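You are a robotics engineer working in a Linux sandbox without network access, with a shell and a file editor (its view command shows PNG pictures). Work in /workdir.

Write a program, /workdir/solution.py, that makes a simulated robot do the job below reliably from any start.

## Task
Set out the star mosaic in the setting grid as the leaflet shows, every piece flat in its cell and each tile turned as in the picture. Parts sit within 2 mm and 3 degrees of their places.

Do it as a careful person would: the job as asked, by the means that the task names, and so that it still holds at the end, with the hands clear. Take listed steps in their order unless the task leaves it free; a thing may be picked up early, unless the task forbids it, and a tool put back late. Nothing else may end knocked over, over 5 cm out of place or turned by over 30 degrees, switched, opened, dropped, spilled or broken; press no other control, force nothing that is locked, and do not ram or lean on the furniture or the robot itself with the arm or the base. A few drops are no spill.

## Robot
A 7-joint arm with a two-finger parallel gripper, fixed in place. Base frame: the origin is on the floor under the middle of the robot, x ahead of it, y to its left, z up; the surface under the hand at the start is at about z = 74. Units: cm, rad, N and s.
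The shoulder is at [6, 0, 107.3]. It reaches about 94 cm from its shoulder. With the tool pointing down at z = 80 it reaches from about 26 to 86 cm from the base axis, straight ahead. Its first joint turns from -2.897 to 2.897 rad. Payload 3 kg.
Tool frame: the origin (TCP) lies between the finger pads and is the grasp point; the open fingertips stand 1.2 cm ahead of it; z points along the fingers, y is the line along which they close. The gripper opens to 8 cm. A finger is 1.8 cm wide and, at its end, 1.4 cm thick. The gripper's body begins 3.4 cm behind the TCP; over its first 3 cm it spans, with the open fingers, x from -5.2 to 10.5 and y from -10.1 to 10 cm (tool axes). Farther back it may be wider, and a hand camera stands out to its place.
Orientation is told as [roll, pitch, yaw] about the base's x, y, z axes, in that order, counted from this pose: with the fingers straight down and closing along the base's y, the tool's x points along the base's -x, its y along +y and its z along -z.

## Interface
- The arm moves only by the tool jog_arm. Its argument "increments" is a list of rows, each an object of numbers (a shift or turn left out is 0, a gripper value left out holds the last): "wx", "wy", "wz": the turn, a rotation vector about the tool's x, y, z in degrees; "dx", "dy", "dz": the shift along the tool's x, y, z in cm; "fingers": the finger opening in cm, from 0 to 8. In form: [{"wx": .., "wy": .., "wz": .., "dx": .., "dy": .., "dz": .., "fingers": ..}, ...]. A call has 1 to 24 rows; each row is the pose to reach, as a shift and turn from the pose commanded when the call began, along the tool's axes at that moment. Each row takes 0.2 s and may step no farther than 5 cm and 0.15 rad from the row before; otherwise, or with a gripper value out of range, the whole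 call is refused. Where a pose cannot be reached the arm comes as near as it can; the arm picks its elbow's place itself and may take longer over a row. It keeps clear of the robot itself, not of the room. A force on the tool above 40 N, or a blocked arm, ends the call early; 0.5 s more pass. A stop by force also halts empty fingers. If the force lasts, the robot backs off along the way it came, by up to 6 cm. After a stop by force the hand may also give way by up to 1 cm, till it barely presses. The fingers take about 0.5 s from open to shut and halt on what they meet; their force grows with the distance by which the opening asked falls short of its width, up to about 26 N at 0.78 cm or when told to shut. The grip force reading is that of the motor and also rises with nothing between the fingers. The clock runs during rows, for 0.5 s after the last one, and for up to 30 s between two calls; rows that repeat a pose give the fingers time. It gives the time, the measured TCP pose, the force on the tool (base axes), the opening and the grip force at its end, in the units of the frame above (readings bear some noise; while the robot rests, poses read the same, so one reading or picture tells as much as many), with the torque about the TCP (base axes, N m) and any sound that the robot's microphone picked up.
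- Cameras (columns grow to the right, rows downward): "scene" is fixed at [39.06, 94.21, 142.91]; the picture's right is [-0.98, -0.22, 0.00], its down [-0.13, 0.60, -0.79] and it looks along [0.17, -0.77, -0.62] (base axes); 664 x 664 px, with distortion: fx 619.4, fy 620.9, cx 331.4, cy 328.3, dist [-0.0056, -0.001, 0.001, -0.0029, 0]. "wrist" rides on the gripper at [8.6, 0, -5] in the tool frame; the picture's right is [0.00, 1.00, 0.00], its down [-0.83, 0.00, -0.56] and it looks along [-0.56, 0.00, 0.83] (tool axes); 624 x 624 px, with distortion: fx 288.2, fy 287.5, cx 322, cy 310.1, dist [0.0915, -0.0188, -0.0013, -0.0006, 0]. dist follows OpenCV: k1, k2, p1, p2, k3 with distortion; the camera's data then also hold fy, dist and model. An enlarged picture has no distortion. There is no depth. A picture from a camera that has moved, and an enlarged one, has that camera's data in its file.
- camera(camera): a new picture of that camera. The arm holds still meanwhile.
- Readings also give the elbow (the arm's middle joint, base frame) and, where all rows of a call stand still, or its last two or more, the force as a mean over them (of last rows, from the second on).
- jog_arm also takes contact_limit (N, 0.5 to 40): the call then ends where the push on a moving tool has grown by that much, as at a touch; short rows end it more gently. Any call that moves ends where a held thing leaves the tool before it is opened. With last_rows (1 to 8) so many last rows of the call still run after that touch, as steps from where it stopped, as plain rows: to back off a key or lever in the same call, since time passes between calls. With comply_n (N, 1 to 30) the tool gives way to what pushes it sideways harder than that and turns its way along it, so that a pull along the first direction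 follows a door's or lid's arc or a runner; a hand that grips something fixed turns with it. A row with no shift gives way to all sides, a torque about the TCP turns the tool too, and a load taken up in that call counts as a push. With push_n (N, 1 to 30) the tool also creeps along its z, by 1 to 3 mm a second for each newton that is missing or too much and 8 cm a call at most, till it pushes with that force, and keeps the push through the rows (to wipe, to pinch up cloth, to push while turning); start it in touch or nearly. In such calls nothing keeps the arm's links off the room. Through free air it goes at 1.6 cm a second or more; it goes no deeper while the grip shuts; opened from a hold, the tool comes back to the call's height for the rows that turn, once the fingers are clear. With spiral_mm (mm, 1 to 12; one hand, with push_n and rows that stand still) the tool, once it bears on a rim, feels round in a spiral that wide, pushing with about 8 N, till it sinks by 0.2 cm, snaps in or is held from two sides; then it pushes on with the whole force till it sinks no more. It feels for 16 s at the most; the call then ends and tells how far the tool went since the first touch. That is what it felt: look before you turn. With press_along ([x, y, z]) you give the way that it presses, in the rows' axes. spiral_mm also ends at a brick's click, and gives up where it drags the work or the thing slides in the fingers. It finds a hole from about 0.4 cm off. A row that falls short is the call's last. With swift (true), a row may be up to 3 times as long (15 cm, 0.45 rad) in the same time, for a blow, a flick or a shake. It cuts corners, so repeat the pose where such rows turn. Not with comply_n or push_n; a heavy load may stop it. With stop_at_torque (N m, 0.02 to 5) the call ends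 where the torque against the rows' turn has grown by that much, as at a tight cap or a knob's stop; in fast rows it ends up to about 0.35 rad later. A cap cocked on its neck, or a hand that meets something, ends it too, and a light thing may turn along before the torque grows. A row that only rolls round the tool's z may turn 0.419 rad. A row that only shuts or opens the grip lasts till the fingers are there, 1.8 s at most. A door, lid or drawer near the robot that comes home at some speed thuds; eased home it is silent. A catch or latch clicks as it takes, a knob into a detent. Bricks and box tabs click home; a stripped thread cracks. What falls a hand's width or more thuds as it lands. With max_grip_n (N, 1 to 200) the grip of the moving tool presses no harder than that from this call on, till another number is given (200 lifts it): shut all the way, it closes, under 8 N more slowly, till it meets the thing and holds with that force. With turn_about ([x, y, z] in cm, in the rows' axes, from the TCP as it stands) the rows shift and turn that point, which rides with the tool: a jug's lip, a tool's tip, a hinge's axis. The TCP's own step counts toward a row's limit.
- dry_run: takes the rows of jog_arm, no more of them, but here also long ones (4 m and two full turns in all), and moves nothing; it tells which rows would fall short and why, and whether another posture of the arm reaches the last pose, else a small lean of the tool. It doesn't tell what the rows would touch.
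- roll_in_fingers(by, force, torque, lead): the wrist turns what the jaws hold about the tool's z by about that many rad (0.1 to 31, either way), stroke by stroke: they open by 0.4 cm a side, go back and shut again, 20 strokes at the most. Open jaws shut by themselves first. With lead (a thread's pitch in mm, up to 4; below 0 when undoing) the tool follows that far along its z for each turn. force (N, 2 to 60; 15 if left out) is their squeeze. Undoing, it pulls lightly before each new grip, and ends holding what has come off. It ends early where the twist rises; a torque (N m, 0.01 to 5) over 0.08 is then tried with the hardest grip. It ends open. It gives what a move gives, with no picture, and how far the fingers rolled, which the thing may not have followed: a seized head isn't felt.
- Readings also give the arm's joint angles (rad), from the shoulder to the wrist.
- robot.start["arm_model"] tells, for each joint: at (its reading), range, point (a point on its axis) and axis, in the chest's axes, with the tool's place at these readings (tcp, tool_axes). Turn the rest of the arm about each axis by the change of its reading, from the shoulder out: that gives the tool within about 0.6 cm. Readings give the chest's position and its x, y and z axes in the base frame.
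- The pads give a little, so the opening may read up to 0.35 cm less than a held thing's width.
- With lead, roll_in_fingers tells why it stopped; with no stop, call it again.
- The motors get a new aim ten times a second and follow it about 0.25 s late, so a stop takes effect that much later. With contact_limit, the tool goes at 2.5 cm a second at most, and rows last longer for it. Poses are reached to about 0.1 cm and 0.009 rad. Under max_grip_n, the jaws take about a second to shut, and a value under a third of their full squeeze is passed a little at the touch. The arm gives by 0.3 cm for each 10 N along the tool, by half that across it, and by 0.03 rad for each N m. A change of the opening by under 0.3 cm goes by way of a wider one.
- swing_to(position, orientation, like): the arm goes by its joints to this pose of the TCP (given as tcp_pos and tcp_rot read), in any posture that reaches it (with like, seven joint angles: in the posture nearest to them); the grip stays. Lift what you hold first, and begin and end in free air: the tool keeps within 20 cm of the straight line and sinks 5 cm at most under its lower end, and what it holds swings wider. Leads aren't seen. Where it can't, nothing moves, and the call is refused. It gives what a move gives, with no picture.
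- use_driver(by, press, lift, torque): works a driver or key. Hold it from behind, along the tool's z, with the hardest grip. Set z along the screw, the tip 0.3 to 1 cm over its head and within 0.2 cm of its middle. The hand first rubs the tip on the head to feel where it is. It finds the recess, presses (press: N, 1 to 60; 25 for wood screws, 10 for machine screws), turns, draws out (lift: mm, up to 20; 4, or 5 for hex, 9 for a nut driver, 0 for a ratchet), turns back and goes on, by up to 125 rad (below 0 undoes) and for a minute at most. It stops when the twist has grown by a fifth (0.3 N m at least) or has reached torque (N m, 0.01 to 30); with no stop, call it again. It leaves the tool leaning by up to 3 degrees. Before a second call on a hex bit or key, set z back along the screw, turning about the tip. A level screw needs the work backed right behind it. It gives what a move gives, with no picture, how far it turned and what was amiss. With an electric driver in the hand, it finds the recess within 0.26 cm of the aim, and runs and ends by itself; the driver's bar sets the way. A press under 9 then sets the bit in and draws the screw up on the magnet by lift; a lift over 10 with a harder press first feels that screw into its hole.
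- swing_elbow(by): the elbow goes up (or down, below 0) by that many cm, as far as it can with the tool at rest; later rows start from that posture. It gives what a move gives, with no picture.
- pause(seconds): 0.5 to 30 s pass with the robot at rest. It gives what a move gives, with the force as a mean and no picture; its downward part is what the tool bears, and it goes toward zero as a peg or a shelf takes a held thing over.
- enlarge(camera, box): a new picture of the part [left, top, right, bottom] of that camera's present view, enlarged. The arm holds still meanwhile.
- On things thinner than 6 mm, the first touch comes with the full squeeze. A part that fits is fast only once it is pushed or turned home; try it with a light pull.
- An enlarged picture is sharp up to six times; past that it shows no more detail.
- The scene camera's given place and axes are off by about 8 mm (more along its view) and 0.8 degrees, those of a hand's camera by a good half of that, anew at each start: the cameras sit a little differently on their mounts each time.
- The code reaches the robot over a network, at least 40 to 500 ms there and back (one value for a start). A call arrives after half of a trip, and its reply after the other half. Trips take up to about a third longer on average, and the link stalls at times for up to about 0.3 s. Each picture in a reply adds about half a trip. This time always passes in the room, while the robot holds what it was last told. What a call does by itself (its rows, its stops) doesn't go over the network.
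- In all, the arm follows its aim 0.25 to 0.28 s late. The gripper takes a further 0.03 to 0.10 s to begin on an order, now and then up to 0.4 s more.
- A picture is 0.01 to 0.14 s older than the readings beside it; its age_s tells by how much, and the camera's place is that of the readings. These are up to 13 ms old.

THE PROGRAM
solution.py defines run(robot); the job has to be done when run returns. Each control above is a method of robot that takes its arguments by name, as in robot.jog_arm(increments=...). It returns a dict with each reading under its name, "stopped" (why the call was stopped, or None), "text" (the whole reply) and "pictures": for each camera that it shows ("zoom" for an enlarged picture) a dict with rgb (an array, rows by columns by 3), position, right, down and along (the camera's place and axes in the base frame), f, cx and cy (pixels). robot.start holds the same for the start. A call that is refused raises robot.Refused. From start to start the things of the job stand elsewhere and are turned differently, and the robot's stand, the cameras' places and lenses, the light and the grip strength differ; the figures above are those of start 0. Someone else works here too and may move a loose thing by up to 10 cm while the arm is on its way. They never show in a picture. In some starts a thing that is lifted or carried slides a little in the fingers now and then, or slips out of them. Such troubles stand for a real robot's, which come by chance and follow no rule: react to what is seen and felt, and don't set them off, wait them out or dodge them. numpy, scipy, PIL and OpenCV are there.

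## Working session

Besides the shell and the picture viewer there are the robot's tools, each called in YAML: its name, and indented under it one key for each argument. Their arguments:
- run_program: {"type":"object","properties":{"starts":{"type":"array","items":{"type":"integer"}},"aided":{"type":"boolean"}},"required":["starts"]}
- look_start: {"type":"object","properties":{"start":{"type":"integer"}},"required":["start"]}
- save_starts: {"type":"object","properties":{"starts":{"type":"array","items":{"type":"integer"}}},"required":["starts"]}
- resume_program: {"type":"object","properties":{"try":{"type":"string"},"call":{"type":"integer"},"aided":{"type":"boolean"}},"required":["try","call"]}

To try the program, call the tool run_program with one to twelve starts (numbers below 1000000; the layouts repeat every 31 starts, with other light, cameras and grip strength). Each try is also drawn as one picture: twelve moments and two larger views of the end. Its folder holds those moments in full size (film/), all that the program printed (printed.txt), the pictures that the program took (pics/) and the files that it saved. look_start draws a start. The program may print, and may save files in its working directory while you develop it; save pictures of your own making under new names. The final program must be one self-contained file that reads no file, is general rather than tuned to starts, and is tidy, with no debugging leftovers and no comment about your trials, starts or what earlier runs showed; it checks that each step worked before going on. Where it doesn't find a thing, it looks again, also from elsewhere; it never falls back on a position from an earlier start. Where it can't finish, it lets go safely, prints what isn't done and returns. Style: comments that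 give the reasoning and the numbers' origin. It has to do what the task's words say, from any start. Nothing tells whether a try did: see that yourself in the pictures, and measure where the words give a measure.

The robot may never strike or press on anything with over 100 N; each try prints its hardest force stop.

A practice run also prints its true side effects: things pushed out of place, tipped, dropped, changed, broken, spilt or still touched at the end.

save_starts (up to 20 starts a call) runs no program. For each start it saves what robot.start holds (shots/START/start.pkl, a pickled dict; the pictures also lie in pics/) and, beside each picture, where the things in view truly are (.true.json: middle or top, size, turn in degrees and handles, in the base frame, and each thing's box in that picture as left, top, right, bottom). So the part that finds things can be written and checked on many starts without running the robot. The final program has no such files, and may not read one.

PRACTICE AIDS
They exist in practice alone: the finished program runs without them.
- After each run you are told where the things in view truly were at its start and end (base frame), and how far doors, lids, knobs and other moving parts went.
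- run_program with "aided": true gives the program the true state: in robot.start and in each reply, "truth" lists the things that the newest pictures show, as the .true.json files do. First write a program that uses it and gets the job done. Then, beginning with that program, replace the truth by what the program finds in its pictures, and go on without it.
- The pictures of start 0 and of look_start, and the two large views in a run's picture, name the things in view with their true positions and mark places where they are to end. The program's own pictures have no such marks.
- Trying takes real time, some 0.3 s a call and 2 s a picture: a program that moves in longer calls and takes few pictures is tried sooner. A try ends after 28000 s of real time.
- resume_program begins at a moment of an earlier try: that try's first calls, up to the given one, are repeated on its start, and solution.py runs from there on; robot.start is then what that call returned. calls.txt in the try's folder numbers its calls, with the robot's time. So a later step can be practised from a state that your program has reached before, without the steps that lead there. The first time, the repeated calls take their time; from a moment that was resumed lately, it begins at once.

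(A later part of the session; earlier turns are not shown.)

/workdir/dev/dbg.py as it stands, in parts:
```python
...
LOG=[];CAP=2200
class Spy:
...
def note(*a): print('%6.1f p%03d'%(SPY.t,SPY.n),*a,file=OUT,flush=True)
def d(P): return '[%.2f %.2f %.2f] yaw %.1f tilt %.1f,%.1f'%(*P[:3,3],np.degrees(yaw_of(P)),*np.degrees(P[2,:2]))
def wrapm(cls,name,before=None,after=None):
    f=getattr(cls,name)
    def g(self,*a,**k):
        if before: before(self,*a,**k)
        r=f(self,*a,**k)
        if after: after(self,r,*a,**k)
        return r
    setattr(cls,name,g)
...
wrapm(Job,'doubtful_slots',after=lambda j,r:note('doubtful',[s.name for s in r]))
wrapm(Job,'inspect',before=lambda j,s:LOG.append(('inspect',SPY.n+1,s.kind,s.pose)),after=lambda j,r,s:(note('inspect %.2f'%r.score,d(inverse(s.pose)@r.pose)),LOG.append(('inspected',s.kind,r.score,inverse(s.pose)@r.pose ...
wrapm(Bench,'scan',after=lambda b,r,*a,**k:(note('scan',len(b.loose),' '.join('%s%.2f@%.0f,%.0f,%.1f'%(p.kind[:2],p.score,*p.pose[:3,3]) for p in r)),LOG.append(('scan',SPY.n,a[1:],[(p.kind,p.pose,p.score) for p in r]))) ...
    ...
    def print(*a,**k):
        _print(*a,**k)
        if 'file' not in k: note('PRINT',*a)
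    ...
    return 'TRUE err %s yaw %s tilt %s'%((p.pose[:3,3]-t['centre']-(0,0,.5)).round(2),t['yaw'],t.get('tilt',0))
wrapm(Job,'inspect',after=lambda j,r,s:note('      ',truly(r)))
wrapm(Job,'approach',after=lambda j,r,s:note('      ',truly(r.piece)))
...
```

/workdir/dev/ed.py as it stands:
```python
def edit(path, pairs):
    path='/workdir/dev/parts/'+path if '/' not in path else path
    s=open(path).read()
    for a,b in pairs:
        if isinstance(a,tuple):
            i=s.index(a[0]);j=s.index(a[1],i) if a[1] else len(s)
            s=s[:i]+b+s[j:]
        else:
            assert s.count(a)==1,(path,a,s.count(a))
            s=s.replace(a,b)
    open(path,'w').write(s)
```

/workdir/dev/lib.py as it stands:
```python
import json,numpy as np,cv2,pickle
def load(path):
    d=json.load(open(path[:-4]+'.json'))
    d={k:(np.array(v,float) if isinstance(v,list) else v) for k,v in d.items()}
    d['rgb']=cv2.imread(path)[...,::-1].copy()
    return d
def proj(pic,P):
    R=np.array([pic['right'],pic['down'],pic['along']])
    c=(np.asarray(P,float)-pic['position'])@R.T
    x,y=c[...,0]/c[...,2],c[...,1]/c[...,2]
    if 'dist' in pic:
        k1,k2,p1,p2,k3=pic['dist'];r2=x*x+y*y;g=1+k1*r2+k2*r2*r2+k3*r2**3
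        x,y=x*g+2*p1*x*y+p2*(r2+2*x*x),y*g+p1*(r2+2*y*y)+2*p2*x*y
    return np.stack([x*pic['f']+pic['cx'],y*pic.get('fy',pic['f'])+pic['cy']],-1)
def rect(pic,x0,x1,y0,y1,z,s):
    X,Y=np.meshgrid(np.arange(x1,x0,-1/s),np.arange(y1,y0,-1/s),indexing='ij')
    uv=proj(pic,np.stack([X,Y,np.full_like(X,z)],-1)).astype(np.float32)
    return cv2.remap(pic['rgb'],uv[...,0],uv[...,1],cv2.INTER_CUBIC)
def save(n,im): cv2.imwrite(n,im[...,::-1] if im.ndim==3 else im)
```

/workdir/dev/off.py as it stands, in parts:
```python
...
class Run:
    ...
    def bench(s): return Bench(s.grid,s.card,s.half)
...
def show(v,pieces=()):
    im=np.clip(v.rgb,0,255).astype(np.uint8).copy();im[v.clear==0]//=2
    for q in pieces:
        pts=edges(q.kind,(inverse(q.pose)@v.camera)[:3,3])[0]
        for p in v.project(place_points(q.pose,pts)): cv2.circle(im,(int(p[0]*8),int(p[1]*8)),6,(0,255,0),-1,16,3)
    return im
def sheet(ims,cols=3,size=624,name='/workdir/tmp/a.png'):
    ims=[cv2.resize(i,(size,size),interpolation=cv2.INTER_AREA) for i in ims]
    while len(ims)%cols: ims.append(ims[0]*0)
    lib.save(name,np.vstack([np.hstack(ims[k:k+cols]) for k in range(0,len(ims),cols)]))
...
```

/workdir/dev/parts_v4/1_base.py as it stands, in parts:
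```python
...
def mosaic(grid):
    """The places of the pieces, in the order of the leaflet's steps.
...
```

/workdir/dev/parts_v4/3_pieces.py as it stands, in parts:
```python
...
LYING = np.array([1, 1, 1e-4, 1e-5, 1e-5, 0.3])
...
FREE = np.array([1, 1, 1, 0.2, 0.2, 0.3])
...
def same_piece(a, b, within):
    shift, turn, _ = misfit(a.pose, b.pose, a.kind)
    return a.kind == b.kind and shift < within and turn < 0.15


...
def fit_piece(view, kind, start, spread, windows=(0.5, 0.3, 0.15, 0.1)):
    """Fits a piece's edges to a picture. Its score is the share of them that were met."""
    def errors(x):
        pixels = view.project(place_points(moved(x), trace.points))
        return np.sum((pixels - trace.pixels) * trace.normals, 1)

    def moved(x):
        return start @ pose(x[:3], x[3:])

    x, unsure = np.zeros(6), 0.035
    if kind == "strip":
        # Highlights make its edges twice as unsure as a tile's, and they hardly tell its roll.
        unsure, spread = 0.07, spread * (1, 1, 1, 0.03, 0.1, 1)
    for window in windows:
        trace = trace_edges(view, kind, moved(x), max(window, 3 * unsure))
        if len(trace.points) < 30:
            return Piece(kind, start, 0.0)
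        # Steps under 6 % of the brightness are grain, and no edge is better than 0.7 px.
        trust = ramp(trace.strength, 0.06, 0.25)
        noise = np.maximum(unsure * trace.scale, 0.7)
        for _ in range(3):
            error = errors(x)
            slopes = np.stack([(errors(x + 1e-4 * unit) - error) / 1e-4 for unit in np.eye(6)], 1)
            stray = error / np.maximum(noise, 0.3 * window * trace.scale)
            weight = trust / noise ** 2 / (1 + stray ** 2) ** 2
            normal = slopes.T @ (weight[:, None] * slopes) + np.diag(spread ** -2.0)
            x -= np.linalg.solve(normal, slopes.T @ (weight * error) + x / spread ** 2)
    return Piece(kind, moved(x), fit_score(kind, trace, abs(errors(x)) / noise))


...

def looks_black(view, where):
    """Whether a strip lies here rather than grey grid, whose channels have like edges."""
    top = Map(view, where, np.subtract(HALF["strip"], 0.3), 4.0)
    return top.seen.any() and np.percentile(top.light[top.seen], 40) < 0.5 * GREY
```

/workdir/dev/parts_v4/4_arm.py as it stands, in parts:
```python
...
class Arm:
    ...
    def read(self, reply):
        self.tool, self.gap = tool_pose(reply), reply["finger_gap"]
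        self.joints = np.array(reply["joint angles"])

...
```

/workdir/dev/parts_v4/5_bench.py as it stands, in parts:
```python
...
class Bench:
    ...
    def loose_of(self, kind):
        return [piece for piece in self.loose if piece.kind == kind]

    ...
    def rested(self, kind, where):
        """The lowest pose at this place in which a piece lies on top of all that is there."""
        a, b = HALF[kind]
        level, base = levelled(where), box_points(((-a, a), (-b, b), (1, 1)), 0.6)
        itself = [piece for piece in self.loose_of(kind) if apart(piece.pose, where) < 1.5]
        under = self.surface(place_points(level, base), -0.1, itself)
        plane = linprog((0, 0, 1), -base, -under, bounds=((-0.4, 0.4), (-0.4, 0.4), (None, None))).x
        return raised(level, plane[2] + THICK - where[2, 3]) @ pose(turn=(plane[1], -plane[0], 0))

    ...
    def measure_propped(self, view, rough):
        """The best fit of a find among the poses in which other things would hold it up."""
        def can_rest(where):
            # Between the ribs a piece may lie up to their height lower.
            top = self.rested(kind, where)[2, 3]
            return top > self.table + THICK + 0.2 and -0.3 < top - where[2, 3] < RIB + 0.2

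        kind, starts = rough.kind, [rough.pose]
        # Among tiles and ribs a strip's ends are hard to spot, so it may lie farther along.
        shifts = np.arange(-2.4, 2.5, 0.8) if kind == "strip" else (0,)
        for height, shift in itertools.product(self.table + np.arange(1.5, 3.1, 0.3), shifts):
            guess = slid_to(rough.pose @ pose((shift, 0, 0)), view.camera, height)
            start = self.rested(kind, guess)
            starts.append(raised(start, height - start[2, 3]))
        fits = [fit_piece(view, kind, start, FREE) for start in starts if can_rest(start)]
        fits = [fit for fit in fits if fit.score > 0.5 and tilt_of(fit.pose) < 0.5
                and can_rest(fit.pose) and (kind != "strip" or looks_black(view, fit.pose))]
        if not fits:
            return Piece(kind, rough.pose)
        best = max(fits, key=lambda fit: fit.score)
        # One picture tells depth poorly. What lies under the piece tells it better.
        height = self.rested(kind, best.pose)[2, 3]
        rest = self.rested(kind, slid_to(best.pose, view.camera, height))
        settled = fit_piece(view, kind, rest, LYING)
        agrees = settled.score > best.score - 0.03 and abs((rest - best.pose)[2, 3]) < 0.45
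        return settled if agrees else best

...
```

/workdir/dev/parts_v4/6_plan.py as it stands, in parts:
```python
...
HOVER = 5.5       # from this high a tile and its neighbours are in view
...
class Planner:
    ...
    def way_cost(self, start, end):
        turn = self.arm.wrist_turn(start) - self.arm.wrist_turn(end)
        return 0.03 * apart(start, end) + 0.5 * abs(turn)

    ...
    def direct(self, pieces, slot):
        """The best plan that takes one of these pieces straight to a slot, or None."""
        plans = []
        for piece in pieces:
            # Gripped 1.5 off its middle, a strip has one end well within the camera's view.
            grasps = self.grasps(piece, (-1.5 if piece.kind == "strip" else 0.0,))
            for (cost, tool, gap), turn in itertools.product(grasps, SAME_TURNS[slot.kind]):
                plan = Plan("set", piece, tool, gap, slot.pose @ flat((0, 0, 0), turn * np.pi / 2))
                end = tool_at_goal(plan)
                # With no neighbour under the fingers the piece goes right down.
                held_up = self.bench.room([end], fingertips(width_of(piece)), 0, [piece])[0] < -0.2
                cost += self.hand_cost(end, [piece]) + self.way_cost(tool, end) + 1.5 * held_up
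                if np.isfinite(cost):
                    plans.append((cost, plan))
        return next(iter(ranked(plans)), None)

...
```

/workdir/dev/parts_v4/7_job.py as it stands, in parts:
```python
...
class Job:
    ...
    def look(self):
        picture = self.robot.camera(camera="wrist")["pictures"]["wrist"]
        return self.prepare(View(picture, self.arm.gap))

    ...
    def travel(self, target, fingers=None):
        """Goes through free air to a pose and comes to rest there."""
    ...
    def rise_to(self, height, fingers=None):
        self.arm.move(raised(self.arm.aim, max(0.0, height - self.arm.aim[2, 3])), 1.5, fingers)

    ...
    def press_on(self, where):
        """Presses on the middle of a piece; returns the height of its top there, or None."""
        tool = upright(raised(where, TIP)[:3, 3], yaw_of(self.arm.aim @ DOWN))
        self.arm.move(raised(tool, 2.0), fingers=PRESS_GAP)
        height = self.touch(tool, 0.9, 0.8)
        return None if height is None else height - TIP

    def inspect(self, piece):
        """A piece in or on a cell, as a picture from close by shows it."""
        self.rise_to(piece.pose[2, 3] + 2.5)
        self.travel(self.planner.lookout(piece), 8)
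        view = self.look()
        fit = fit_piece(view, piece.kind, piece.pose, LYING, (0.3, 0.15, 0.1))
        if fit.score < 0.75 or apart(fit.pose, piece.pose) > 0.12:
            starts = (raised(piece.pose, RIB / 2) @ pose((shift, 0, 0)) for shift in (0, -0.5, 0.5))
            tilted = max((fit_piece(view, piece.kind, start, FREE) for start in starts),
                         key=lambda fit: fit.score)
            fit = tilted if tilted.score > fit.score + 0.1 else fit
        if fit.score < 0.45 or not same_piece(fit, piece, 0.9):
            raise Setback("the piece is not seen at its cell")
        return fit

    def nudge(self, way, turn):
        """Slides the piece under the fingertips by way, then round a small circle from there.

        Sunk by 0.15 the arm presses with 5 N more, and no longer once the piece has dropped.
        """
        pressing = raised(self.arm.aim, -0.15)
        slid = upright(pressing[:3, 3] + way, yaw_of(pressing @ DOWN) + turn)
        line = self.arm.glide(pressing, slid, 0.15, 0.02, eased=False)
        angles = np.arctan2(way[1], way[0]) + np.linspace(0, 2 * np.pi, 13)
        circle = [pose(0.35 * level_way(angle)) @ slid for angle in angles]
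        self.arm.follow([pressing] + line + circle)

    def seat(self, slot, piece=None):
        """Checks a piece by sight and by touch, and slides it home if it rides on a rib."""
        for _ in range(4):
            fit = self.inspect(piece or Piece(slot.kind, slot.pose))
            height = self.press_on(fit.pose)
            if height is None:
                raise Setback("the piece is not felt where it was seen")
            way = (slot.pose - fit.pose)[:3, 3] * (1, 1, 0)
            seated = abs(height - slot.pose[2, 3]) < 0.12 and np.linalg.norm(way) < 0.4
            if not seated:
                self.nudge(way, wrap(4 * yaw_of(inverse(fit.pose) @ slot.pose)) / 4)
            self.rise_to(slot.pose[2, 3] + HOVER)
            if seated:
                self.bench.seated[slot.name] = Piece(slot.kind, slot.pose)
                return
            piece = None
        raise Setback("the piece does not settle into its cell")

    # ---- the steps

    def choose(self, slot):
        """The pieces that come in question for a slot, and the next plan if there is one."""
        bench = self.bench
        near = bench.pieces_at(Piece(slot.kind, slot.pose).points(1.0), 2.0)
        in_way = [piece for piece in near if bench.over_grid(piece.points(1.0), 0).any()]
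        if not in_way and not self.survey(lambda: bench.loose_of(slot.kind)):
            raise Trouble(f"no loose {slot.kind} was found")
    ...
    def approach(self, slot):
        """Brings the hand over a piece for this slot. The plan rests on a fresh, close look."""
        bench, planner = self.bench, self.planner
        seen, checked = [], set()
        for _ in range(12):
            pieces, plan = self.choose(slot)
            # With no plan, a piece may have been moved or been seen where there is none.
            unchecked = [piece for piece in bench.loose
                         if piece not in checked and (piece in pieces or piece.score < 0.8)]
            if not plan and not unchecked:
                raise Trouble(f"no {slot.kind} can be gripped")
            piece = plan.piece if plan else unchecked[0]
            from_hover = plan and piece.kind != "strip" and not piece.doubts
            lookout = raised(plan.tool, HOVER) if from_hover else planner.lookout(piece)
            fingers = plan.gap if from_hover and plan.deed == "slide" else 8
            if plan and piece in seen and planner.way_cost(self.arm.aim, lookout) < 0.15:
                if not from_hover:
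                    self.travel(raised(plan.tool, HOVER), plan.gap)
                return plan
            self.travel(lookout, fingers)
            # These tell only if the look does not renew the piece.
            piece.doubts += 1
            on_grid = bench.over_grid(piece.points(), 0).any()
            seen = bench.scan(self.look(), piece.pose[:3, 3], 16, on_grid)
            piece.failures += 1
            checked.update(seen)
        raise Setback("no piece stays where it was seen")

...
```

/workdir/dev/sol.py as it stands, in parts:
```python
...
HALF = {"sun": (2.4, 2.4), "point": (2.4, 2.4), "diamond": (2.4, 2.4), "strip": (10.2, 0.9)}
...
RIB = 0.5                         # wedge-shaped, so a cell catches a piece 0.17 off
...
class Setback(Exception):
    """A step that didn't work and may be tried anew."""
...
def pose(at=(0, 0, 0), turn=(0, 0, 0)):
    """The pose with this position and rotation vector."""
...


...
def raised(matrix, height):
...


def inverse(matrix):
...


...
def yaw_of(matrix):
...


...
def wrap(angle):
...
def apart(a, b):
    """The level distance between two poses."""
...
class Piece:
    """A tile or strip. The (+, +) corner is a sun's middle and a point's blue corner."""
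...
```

```bash
cd /workdir/dev; cat > ../tmp/e1.py <<'E'
import sys;sys.path.insert(0,'/workdir/dev')
from ed import edit
edit('3_pieces.py',[
('''        # Highlights make its edges twice as unsure as a tile's, and they hardly tell its roll.
        unsure, spread = 0.07, spread * (1, 1, 1, 0.03, 0.1, 1)
''','''        # Highlights make its edges twice as unsure as a tile's; they hardly tell depth or roll.
        unsure, spread = 0.07, spread * (1, 1, 0.1, 0.03, 0.1, 1)
'''),
('''def looks_black(view, where):''','''def likeliest(fits):
    """The best of some fits. A strip's outline often fits a higher pose too, so that counts less."""
    return max(fits, key=lambda fit: fit.score - 0.25 * (fit.kind == "strip") * fit.pose[2, 3])


def looks_black(view, where):'''),
])
edit('5_bench.py',[
('''        itself = [piece for piece in self.loose_of(kind) if apart(piece.pose, where) < 1.5]
''','''        itself = [piece for piece in self.loose_of(kind)
                  if apart(piece.pose, where) < 1.5 or same_piece(piece, Piece(kind, where), 3)]
'''),
('''        best = max(fits, key=lambda fit: fit.score)
        # One picture''','''        best = likeliest(fits)
        # One picture'''),
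])
edit('6_plan.py',[
('''            # Gripped 1.5 off its middle, a strip has one end well within the camera's view.
            grasps = self.grasps(piece, (-1.5 if piece.kind == "strip" else 0.0,))
''','''            # The camera sees a held strip up to 9.6 +- 1 from the TCP, and its end has to show.
            grasps = self.grasps(piece, (-2.8 if piece.kind == "strip" else 0.0,))
'''),
])
edit('7_job.py',[
(('    def inspect(self, piece):','    def nudge('),'''    def inspect(self, slot, piece):
        """A piece in or on its cell, as a picture from close by shows it."""
        self.rise_to(piece.pose[2, 3] + 2.5)
        self.travel(self.planner.lookout(piece), 8)
        view, kind = self.look(), slot.kind
        fit = fit_piece(view, kind, slot.pose, LYING, (0.3, 0.15, 0.1))
        if fit.score < 0.75 or apart(fit.pose, slot.pose) > 0.12:
            shifts = np.arange(-1.5, 1.6, 0.5) if kind == "strip" else (-0.5, 0, 0.5)
            starts = [piece.pose] + [slot.pose @ pose((shift, 0, RIB / 2)) for shift in shifts]
            riding = likeliest(fit_piece(view, kind, start, FREE) for start in starts)
            fit = riding if riding.score > fit.score + 0.1 else fit
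        if fit.score > 0.45 and same_piece(fit, Piece(kind, slot.pose), 3):
            return fit
        if kind == "strip" and looks_black(view, slot.pose):
            return Piece(kind, slot.pose)   # its edges are lost in shadow; touch has to tell
        raise Setback("the piece is not seen at its cell")

'''),
(('    def seat(self, slot, piece=None):','    # ---- the steps'),'''    def seat(self, slot, piece=None):
        """Checks a piece by sight and by touch, and slides it home if it rides on a rib."""
        for turn in range(4):
            fit = self.inspect(slot, piece or Piece(slot.kind, slot.pose, doubts=turn % 2))
            height = self.press_on(fit.pose)
            if height is None or height < slot.pose[2, 3] - 0.3:
                raise Setback("the piece is not felt where it was seen")
            # With one edge on a rib its middle would be 0.25 higher. Far off the cell's middle
            # the fingertips may have felt a neighbour instead.
            way = (slot.pose - fit.pose)[:3, 3] * (1, 1, 0)
            seated = (abs(height - slot.pose[2, 3]) < 0.12
                      and np.all(abs(way @ slot.pose[:3, :2]) < 0.4 * np.array(HALF[slot.kind])))
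            if not seated:
                self.nudge(way, wrap(4 * yaw_of(inverse(fit.pose) @ slot.pose)) / 4)
            self.rise_to(slot.pose[2, 3] + HOVER)
            if seated:
                self.bench.seated[slot.name] = Piece(slot.kind, slot.pose)
                return
            piece = None
        raise Setback("the piece does not settle into its cell")

'''),
('''        for _ in range(12):
            pieces, plan = self.choose(slot)''','''        for looks in range(12):
            pieces, plan = self.choose(slot)'''),
(('            from_hover = plan and piece.kind','            # These tell only'),'''            # A tile that is to be set is measured from right above its grasp, as it is later
            # in the fingers. Any close look will do for the other deeds.
            exact = plan and plan.deed == "set"
            from_hover = exact and piece.kind != "strip" and not piece.doubts
            lookout = raised(plan.tool, HOVER) if from_hover else planner.lookout(piece)
            there = planner.way_cost(self.arm.aim, lookout) < 0.15
            fresh = piece in seen and (there or not exact)
            if plan and (fresh or looks > 4 and piece in checked):
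                if not (there and from_hover):
                    self.travel(raised(plan.tool, HOVER), plan.gap)
                return plan
            self.travel(lookout, 8)
'''),
])
E
python ../tmp/e1.py; ./build.sh; cat ed.py; sed -n '/def inspect/,/def advance/p' parts/7_job.py; awk 'length>100' sol.py
```

```text
def edit(path, pairs):
    path='/workdir/dev/parts/'+path if '/' not in path else path
    s=open(path).read()
    for a,b in pairs:
        if isinstance(a,tuple):
            i=s.index(a[0]);j=s.index(a[1],i) if a[1] else len(s)
            s=s[:i]+b+s[j:]
        else:
            assert s.count(a)==1,(path,a,s.count(a))
            s=s.replace(a,b)
    open(path,'w').write(s)
    def inspect(self, slot, piece):
        """A piece in or on its cell, as a picture from close by shows it."""
        self.rise_to(piece.pose[2, 3] + 2.5)
        self.travel(self.planner.lookout(piece), 8)
        view, kind = self.look(), slot.kind
        fit = fit_piece(view, kind, slot.pose, LYING, (0.3, 0.15, 0.1))
        if fit.score < 0.75 or apart(fit.pose, slot.pose) > 0.12:
            shifts = np.arange(-1.5, 1.6, 0.5) if kind == "strip" else (-0.5, 0, 0.5)
            starts = [piece.pose] + [slot.pose @ pose((shift, 0, RIB / 2)) for shift in shifts]
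            riding = likeliest(fit_piece(view, kind, start, FREE) for start in starts)
            fit = riding if riding.score > fit.score + 0.1 else fit
        if fit.score > 0.45 and same_piece(fit, Piece(kind, slot.pose), 3):
            return fit
        if kind == "strip" and looks_black(view, slot.pose):
            return Piece(kind, slot.pose)   # its edges are lost in shadow; touch has to tell
        raise Setback("the piece is not seen at its cell")

    def nudge(self, way, turn):
        """Slides the piece under the fingertips by way, then round a small circle from there.

        Sunk by 0.15 the arm presses with 5 N more, and no longer once the piece has dropped.
        """
        pressing = raised(self.arm.aim, -0.15)
        slid = upright(pressing[:3, 3] + way, yaw_of(pressing @ DOWN) + turn)
        line = self.arm.glide(pressing, slid, 0.15, 0.02, eased=False)
        angles = np.arctan2(way[1], way[0]) + np.linspace(0, 2 * np.pi, 13)
        circle = [pose(0.35 * level_way(angle)) @ slid for angle in angles]
        self.arm.follow([pressing] + line + circle)

    def seat(self, slot, piece=None):
        """Checks a piece by sight and by touch, and slides it home if it rides on a rib."""
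        for turn in range(4):
            fit = self.inspect(slot, piece or Piece(slot.kind, slot.pose, doubts=turn % 2))
            height = self.press_on(fit.pose)
            if height is None or height < slot.pose[2, 3] - 0.3:
                raise Setback("the piece is not felt where it was seen")
            # With one edge on a rib its middle would be 0.25 higher. Far off the cell's middle
            # the fingertips may have felt a neighbour instead.
            way = (slot.pose - fit.pose)[:3, 3] * (1, 1, 0)
            seated = (abs(height - slot.pose[2, 3]) < 0.12
                      and np.all(abs(way @ slot.pose[:3, :2]) < 0.4 * np.array(HALF[slot.kind])))
            if not seated:
                self.nudge(way, wrap(4 * yaw_of(inverse(fit.pose) @ slot.pose)) / 4)
            self.rise_to(slot.pose[2, 3] + HOVER)
            if seated:
                self.bench.seated[slot.name] = Piece(slot.kind, slot.pose)
                return
            piece = None
        raise Setback("the piece does not settle into its cell")

    # ---- the steps

    def choose(self, slot):
        """The pieces that come in question for a slot, and the next plan if there is one."""
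        bench = self.bench
        near = bench.pieces_at(Piece(slot.kind, slot.pose).points(1.0), 2.0)
        in_way = [piece for piece in near if bench.over_grid(piece.points(1.0), 0).any()]
        if not in_way and not self.survey(lambda: bench.loose_of(slot.kind)):
            raise Trouble(f"no loose {slot.kind} was found")
        pieces = in_way or bench.loose_of(slot.kind)
        fitting = [piece for piece in pieces if piece.kind == slot.kind and len(in_way) < 2]
        return pieces, self.planner.direct(fitting, slot) or self.planner.fetch(pieces)

    def approach(self, slot):
        """Brings the hand over a piece for this slot. The plan rests on a fresh, close look."""
        bench, planner = self.bench, self.planner
        seen, checked = [], set()
        for looks in range(12):
            pieces, plan = self.choose(slot)
            # With no plan, a piece may have been moved or been seen where there is none.
            unchecked = [piece for piece in bench.loose
                         if piece not in checked and (piece in pieces or piece.score < 0.8)]
            if not plan and not unchecked:
                raise Trouble(f"no {slot.kind} can be gripped")
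            piece = plan.piece if plan else unchecked[0]
            # A tile that is to be set is measured from right above its grasp, as it is later
            # in the fingers. Any close look will do for the other deeds.
            exact = plan and plan.deed == "set"
            from_hover = exact and piece.kind != "strip" and not piece.doubts
            lookout = raised(plan.tool, HOVER) if from_hover else planner.lookout(piece)
            there = planner.way_cost(self.arm.aim, lookout) < 0.15
            fresh = piece in seen and (there or not exact)
            if plan and (fresh or looks > 4 and piece in checked):
                if not (there and from_hover):
                    self.travel(raised(plan.tool, HOVER), plan.gap)
                return plan
            self.travel(lookout, 8)
            # These tell only if the look does not renew the piece.
            piece.doubts += 1
            on_grid = bench.over_grid(piece.points(), 0).any()
            seen = bench.scan(self.look(), piece.pose[:3, 3], 16, on_grid)
            piece.failures += 1
            checked.update(seen)
        raise Setback("no piece stays where it was seen")

    def advance(self, slot):
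    """The best of some fits. A strip's outline often fits a higher pose too, so that counts less."""
```

```bash
cd /workdir; python - <<'E'
import sys;sys.path.insert(0,'/workdir/dev')
from ed import edit
edit('3_pieces.py',[('''"""The best of some fits. A strip's outline often fits a higher pose too, so that counts less."""''','''"""The best of some fits. A strip's outline may fit a higher pose too, so that counts less."""''')])
s=open('/workdir/dev/dbg.py').read()
s=s.replace("wrapm(Job,'inspect',before=lambda j,s:LOG","wrapm(Job,'inspect',before=lambda j,s,p:LOG").replace("after=lambda j,r,s:(note('inspect","after=lambda j,r,s,p:(note('inspect").replace("wrapm(Job,'inspect',after=lambda j,r,s:note","wrapm(Job,'inspect',after=lambda j,r,s,p:note")
open('/workdir/dev/dbg.py','w').write(s)
E
dev/build.sh; cat > tmp/k4.py <<'E'
import sys;sys.path.insert(0,'/workdir/dev')
from off import *
class J:
    class planner:
        lookout=staticmethod(lambda p:None)
    def rise_to(s,*a):pass
    def travel(s,*a):pass
    def look(s):return s.v
j=J();tot=0
for dd in sorted(glob.glob('/workdir/runs/01[2-6]*'))[int(sys.argv[1])::2]:
    r=Run(dd.split('/')[-1]);slots=mosaic(r.grid)
    L=[e for e in r.log if e[0] in('inspect','proud')]
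    for i,e in enumerate(L):
        if e[0]!='inspect':continue
        proud=L[i+1][1] if i+1<len(L) and L[i+1][0]=='proud' else 'x'
        slot=min([s for s in slots if s.kind==e[2]],key=lambda s:apart(s.pose,e[3]));j.v=r.view(e[1]);tot+=1
        try: f=Job.inspect(j,slot,Piece(e[2],e[3]));o=inverse(slot.pose)@f.pose;txt='%.2f %s'%(f.score,d(o))
        except Setback as x: f=None;txt=str(x)
        if f is None or f.score<0.5 or abs(o[2,3])>0.02 or apart(f.pose,slot.pose)>0.2 or proud in(None,'x') or abs(proud)>0.1:
            print(dd[-11:],e[1],slot.kind,txt,'proud',proud if proud in(None,'x') else round(proud,2),[(inverse(slot.pose)@t.pose)[:3,3].round(2) for t in r.truth[e[1]] if t.kind==slot.kind and apart(t.pose,slot.pose)<3])
print(tot)
E
(python tmp/k4.py 0 > tmp/o0.txt & python tmp/k4.py 1 > tmp/o1.txt; wait); cat tmp/o0.txt tmp/o1.txt
```

```text
012_start32 68 strip 0.92 [-1.15 -0.04 0.24] yaw -0.4 tilt 0.9,-0.0 proud 0.19 []
012_start32 69 strip 0.88 [-0.49 -0.00 -0.02] yaw -0.4 tilt 0.4,-0.0 proud 0.21 [array([-2.94,  0.05,  0.24])]
012_start32 70 strip 0.94 [-1.99 -0.06 0.31] yaw -0.4 tilt 0.5,0.0 proud 0.2 [array([-2.14,  0.05,  0.24])]
012_start32 71 strip 0.96 [-1.30 -0.13 0.38] yaw 0.3 tilt 0.5,0.0 proud 0.2 [array([-2.24,  0.05,  0.24])]
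014_start36 79 strip 0.50 [0.09 0.13 -0.00] yaw 0.1 tilt 0.0,-0.0 proud -0.38 [array([0.56, 0.06, 0.27])]
014_start36 96 strip 0.60 [0.07 -0.08 0.00] yaw -0.1 tilt -0.0,-0.0 proud 0.73 [array([0.64, 0.16, 0.47])]
014_start36 97 strip 0.95 [0.48 0.09 0.38] yaw 0.4 tilt 1.7,-0.0 proud -0.37 [array([0.64, 0.06, 0.27])]
014_start36 98 strip 0.69 [0.54 0.10 0.37] yaw 0.1 tilt 0.5,0.0 proud -0.3 [array([ 0.54, -0.14,  0.27])]
014_start36 100 strip 0.98 [0.33 -0.01 0.48] yaw -1.4 tilt 0.0,-0.0 proud -0.21 [array([ 0.34, -0.14,  0.27])]
015_start31 85 strip 0.00 [0.00 0.00 0.00] yaw 0.0 tilt 0.0,0.0 proud -0.37 []
015_start37 126 strip 0.98 [0.04 -0.11 0.00] yaw -0.0 tilt 0.0,-0.0 proud -0.21 [array([-0.07,  0.05, -0.04])]
016_start47 68 strip 0.82 [0.08 0.04 0.14] yaw 0.2 tilt -0.5,-0.0 proud -0.14 []
168
013_start33 17 sun 0.98 [-0.49 0.01 0.21] yaw 0.1 tilt -7.0,0.6 proud 0.16 [array([-0.58,  0.01,  0.27])]
013_start33 21 sun 0.99 [-0.31 -0.08 0.27] yaw 5.3 tilt -6.0,-1.5 proud 0.31 [array([-0.39, -0.22,  0.27])]
013_start33 22 sun 0.97 [-0.22 0.03 0.19] yaw -0.5 tilt -5.8,-0.0 proud 0.23 [array([-0.29, -0.02,  0.27])]
013_start33 46 point 0.97 [-0.65 -0.39 0.54] yaw 3.1 tilt 0.1,0.1 proud -0.09 [array([-0.68, -0.39,  0.47])]
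013_start33 66 point 0.98 [-0.15 0.00 0.25] yaw 1.2 tilt -7.3,-0.1 proud 0.07 [array([-0.17,  0.01,  0.27])]
013_start33 81 point the piece is not seen at its cell proud x [array([0.01, 0.08, 0.47])]
013_start33 94 point 0.96 [0.28 -2.35 0.92] yaw -0.7 tilt 0.2,-12.1 proud 0.03 []
013_start33 95 point 0.84 [-0.81 -0.10 0.91] yaw -1.1 tilt 4.1,-5.0 proud -0.46 []
013_start33 111 diamond 1.00 [-0.31 -0.32 0.44] yaw 0.3 tilt -0.2,0.7 proud 0.05 []
013_start33 115 diamond 0.95 [0.85 0.02 0.26] yaw 1.4 tilt 7.8,0.0 proud x [array([0.9 , 0.02, 0.27])]
013_start33 117 diamond 1.00 [0.79 0.10 0.33] yaw 1.4 tilt 6.9,-0.8 proud 0.12 [array([0.9 , 0.02, 0.27])]
013_start33 146 strip 0.80 [0.46 -0.19 0.57] yaw -0.1 tilt 0.0,0.0 proud 0.28 []
013_start33 147 strip 0.91 [0.34 -0.29 0.59] yaw -0.6 tilt 1.3,0.0 proud 0.28 []
013_start33 148 strip 0.95 [0.44 -0.24 0.63] yaw -0.6 tilt 0.8,0.0 proud x []
013_start33 150 strip 0.56 [0.04 -0.16 -0.00] yaw -0.2 tilt 0.0,-0.0 proud -0.33 []
013_start33 155 strip 0.81 [0.03 0.05 0.31] yaw -0.2 tilt -0.7,-0.0 proud -0.39 [array([ 0.02, -0.19,  0.27])]
014_start40 73 strip 0.48 [0.35 -0.09 0.43] yaw -0.0 tilt 0.1,-0.0 proud -0.19 [array([0.2 , 0.1 , 0.48])]
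014_start40 74 strip 0.86 [0.05 0.11 0.10] yaw 0.3 tilt -0.8,-0.0 proud -0.14 [array([-0.09, -0.05, -0.02])]
014_start40 115 strip 0.45 [0.09 0.04 -0.00] yaw -0.0 tilt 0.0,-0.0 proud x [array([ 0.09, -0.33,  0.38])]
014_start40 121 strip 0.65 [0.96 1.05 1.56] yaw 0.5 tilt 1.6,-22.2 proud None [array([ 0.09, -0.33,  0.38])]
014_start40 140 strip 0.93 [-0.33 -0.07 0.31] yaw 0.0 tilt -2.3,0.1 proud -0.12 [array([-0.4 , -0.11,  0.28])]
016_start41 43 point 0.98 [-0.06 0.24 0.21] yaw -0.2 tilt -0.2,6.6 proud 0.11 [array([-0.02,  0.2 ,  0.26])]
016_start41 75 strip 1.00 [0.08 0.07 0.10] yaw 0.4 tilt -0.6,-0.0 proud -0.14 [array([-0.11,  0.02, -0.04])]
016_start48 77 strip 0.67 [-0.93 -0.11 0.37] yaw 0.1 tilt -0.2,0.0 proud x [array([-0.85,  0.04,  0.27])]
016_start48 79 strip 0.67 [-1.00 -0.09 0.34] yaw -0.1 tilt 0.2,0.0 proud None [array([-0.85,  0.04,  0.27])]
016_start48 84 strip 0.92 [-0.82 0.11 0.38] yaw 0.1 tilt -0.7,0.0 proud None [array([-0.85,  0.04,  0.27])]
016_start48 96 strip 1.00 [-0.82 0.17 0.39] yaw -0.2 tilt -0.8,0.1 proud x [array([-0.85,  0.04,  0.27])]
201
```

```bash
cd /workdir; cat > tmp/k5.py <<'E'
import sys;sys.path.insert(0,'/workdir/dev')
from off import *
ims=[]
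for name,n,h in (('012_start32',69,0.24),('012_start32',71,0.24),('014_start36',79,0.27),('014_start36',96,0.47),('014_start36',98,0.27),('014_start40',73,0.48),('014_start40',115,0.38),('014_start40',121,0.38),('015_start31',85,0)):
    r=Run(name);e=[e for e in r.log if e[0]=='inspect' and e[1]==n][0];slot=min(mosaic(r.grid)[16:],key=lambda s:apart(s.pose,e[3]));v=r.view(n)
    fits=sorted([fit_piece(v,'strip',slot.pose@pose((s,0,h)),FREE) for s in np.arange(-3,3.1,0.6)],key=lambda f:-f.score)
    print(name,n,[(inverse(slot.pose)@t.pose)[:3,3].round(2) for t in r.truth[n] if t.kind==slot.kind and apart(t.pose,slot.pose)<4])
    for f in fits[:3]: print('    %.2f'%f.score,d(inverse(slot.pose)@f.pose))
    ims.append(show(v,fits[:1]))
sheet(ims,3,624)
E
python tmp/k5.py
```

```text
012_start32 69 [array([-2.94,  0.05,  0.24])]
    0.91 [-3.39 0.00 0.23] yaw -0.6 tilt 0.9,0.0
    0.91 [-0.98 -0.03 0.27] yaw -0.4 tilt 0.4,-0.0
    0.89 [-1.89 -0.02 0.26] yaw -0.5 tilt 0.8,0.0
012_start32 71 [array([-2.24,  0.05,  0.24])]
    0.97 [-1.25 -0.13 0.37] yaw 0.3 tilt 0.4,0.0
    0.96 [-1.31 -0.13 0.37] yaw 0.3 tilt 0.5,0.0
    0.95 [-2.12 -0.13 0.36] yaw 0.2 tilt 0.6,0.0
014_start36 79 [array([0.56, 0.06, 0.27])]
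    0.83 [0.59 -0.20 0.63] yaw 0.1 tilt -0.2,0.0
    0.50 [-2.15 -0.01 0.24] yaw -0.1 tilt 0.6,0.0
    0.50 [0.33 -0.05 0.34] yaw 0.0 tilt 0.1,-0.0
014_start36 96 [array([0.64, 0.16, 0.47])]
    0.66 [0.78 0.19 0.40] yaw -0.1 tilt -0.1,0.0
    0.60 [0.33 0.14 0.33] yaw -0.3 tilt -0.5,0.0
    0.54 [-0.70 0.17 0.38] yaw -0.1 tilt -0.2,-0.0
014_start36 98 [array([ 0.54, -0.14,  0.27])]
    0.69 [0.54 0.10 0.38] yaw 0.1 tilt 0.5,0.0
    0.42 [0.20 0.01 0.22] yaw -0.3 tilt -0.2,-0.0
    0.40 [1.87 0.09 0.38] yaw 0.1 tilt 0.5,0.0
014_start40 73 [array([0.2 , 0.1 , 0.48])]
    0.58 [0.46 -0.18 0.59] yaw 0.0 tilt 0.0,0.0
    0.54 [0.39 -0.12 0.49] yaw 0.1 tilt -0.0,0.0
    0.00 [-3.22 -0.12 0.47] yaw 0.1 tilt -0.1,-0.0
014_start40 115 [array([ 0.09, -0.33,  0.38])]
    0.55 [0.29 0.17 0.42] yaw 0.1 tilt 0.9,0.0
    0.43 [0.86 0.23 0.54] yaw 0.1 tilt 0.3,0.0
    0.23 [-0.64 0.19 0.50] yaw -0.1 tilt 0.4,0.0
014_start40 121 [array([ 0.09, -0.33,  0.38])]
    0.30 [0.33 0.07 0.34] yaw 0.1 tilt 0.2,0.0
    0.27 [0.88 0.18 0.55] yaw 0.1 tilt 0.3,0.0
    0.26 [-0.26 0.12 0.44] yaw 0.0 tilt 0.2,-0.0
015_start31 85 []
    0.31 [0.16 0.15 0.01] yaw 0.6 tilt -1.1,0.0
    0.00 [-2.58 0.15 0.01] yaw 0.5 tilt -1.0,0.0
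    0.00 [-2.19 0.16 0.01] yaw 0.5 tilt -0.9,0.0
```

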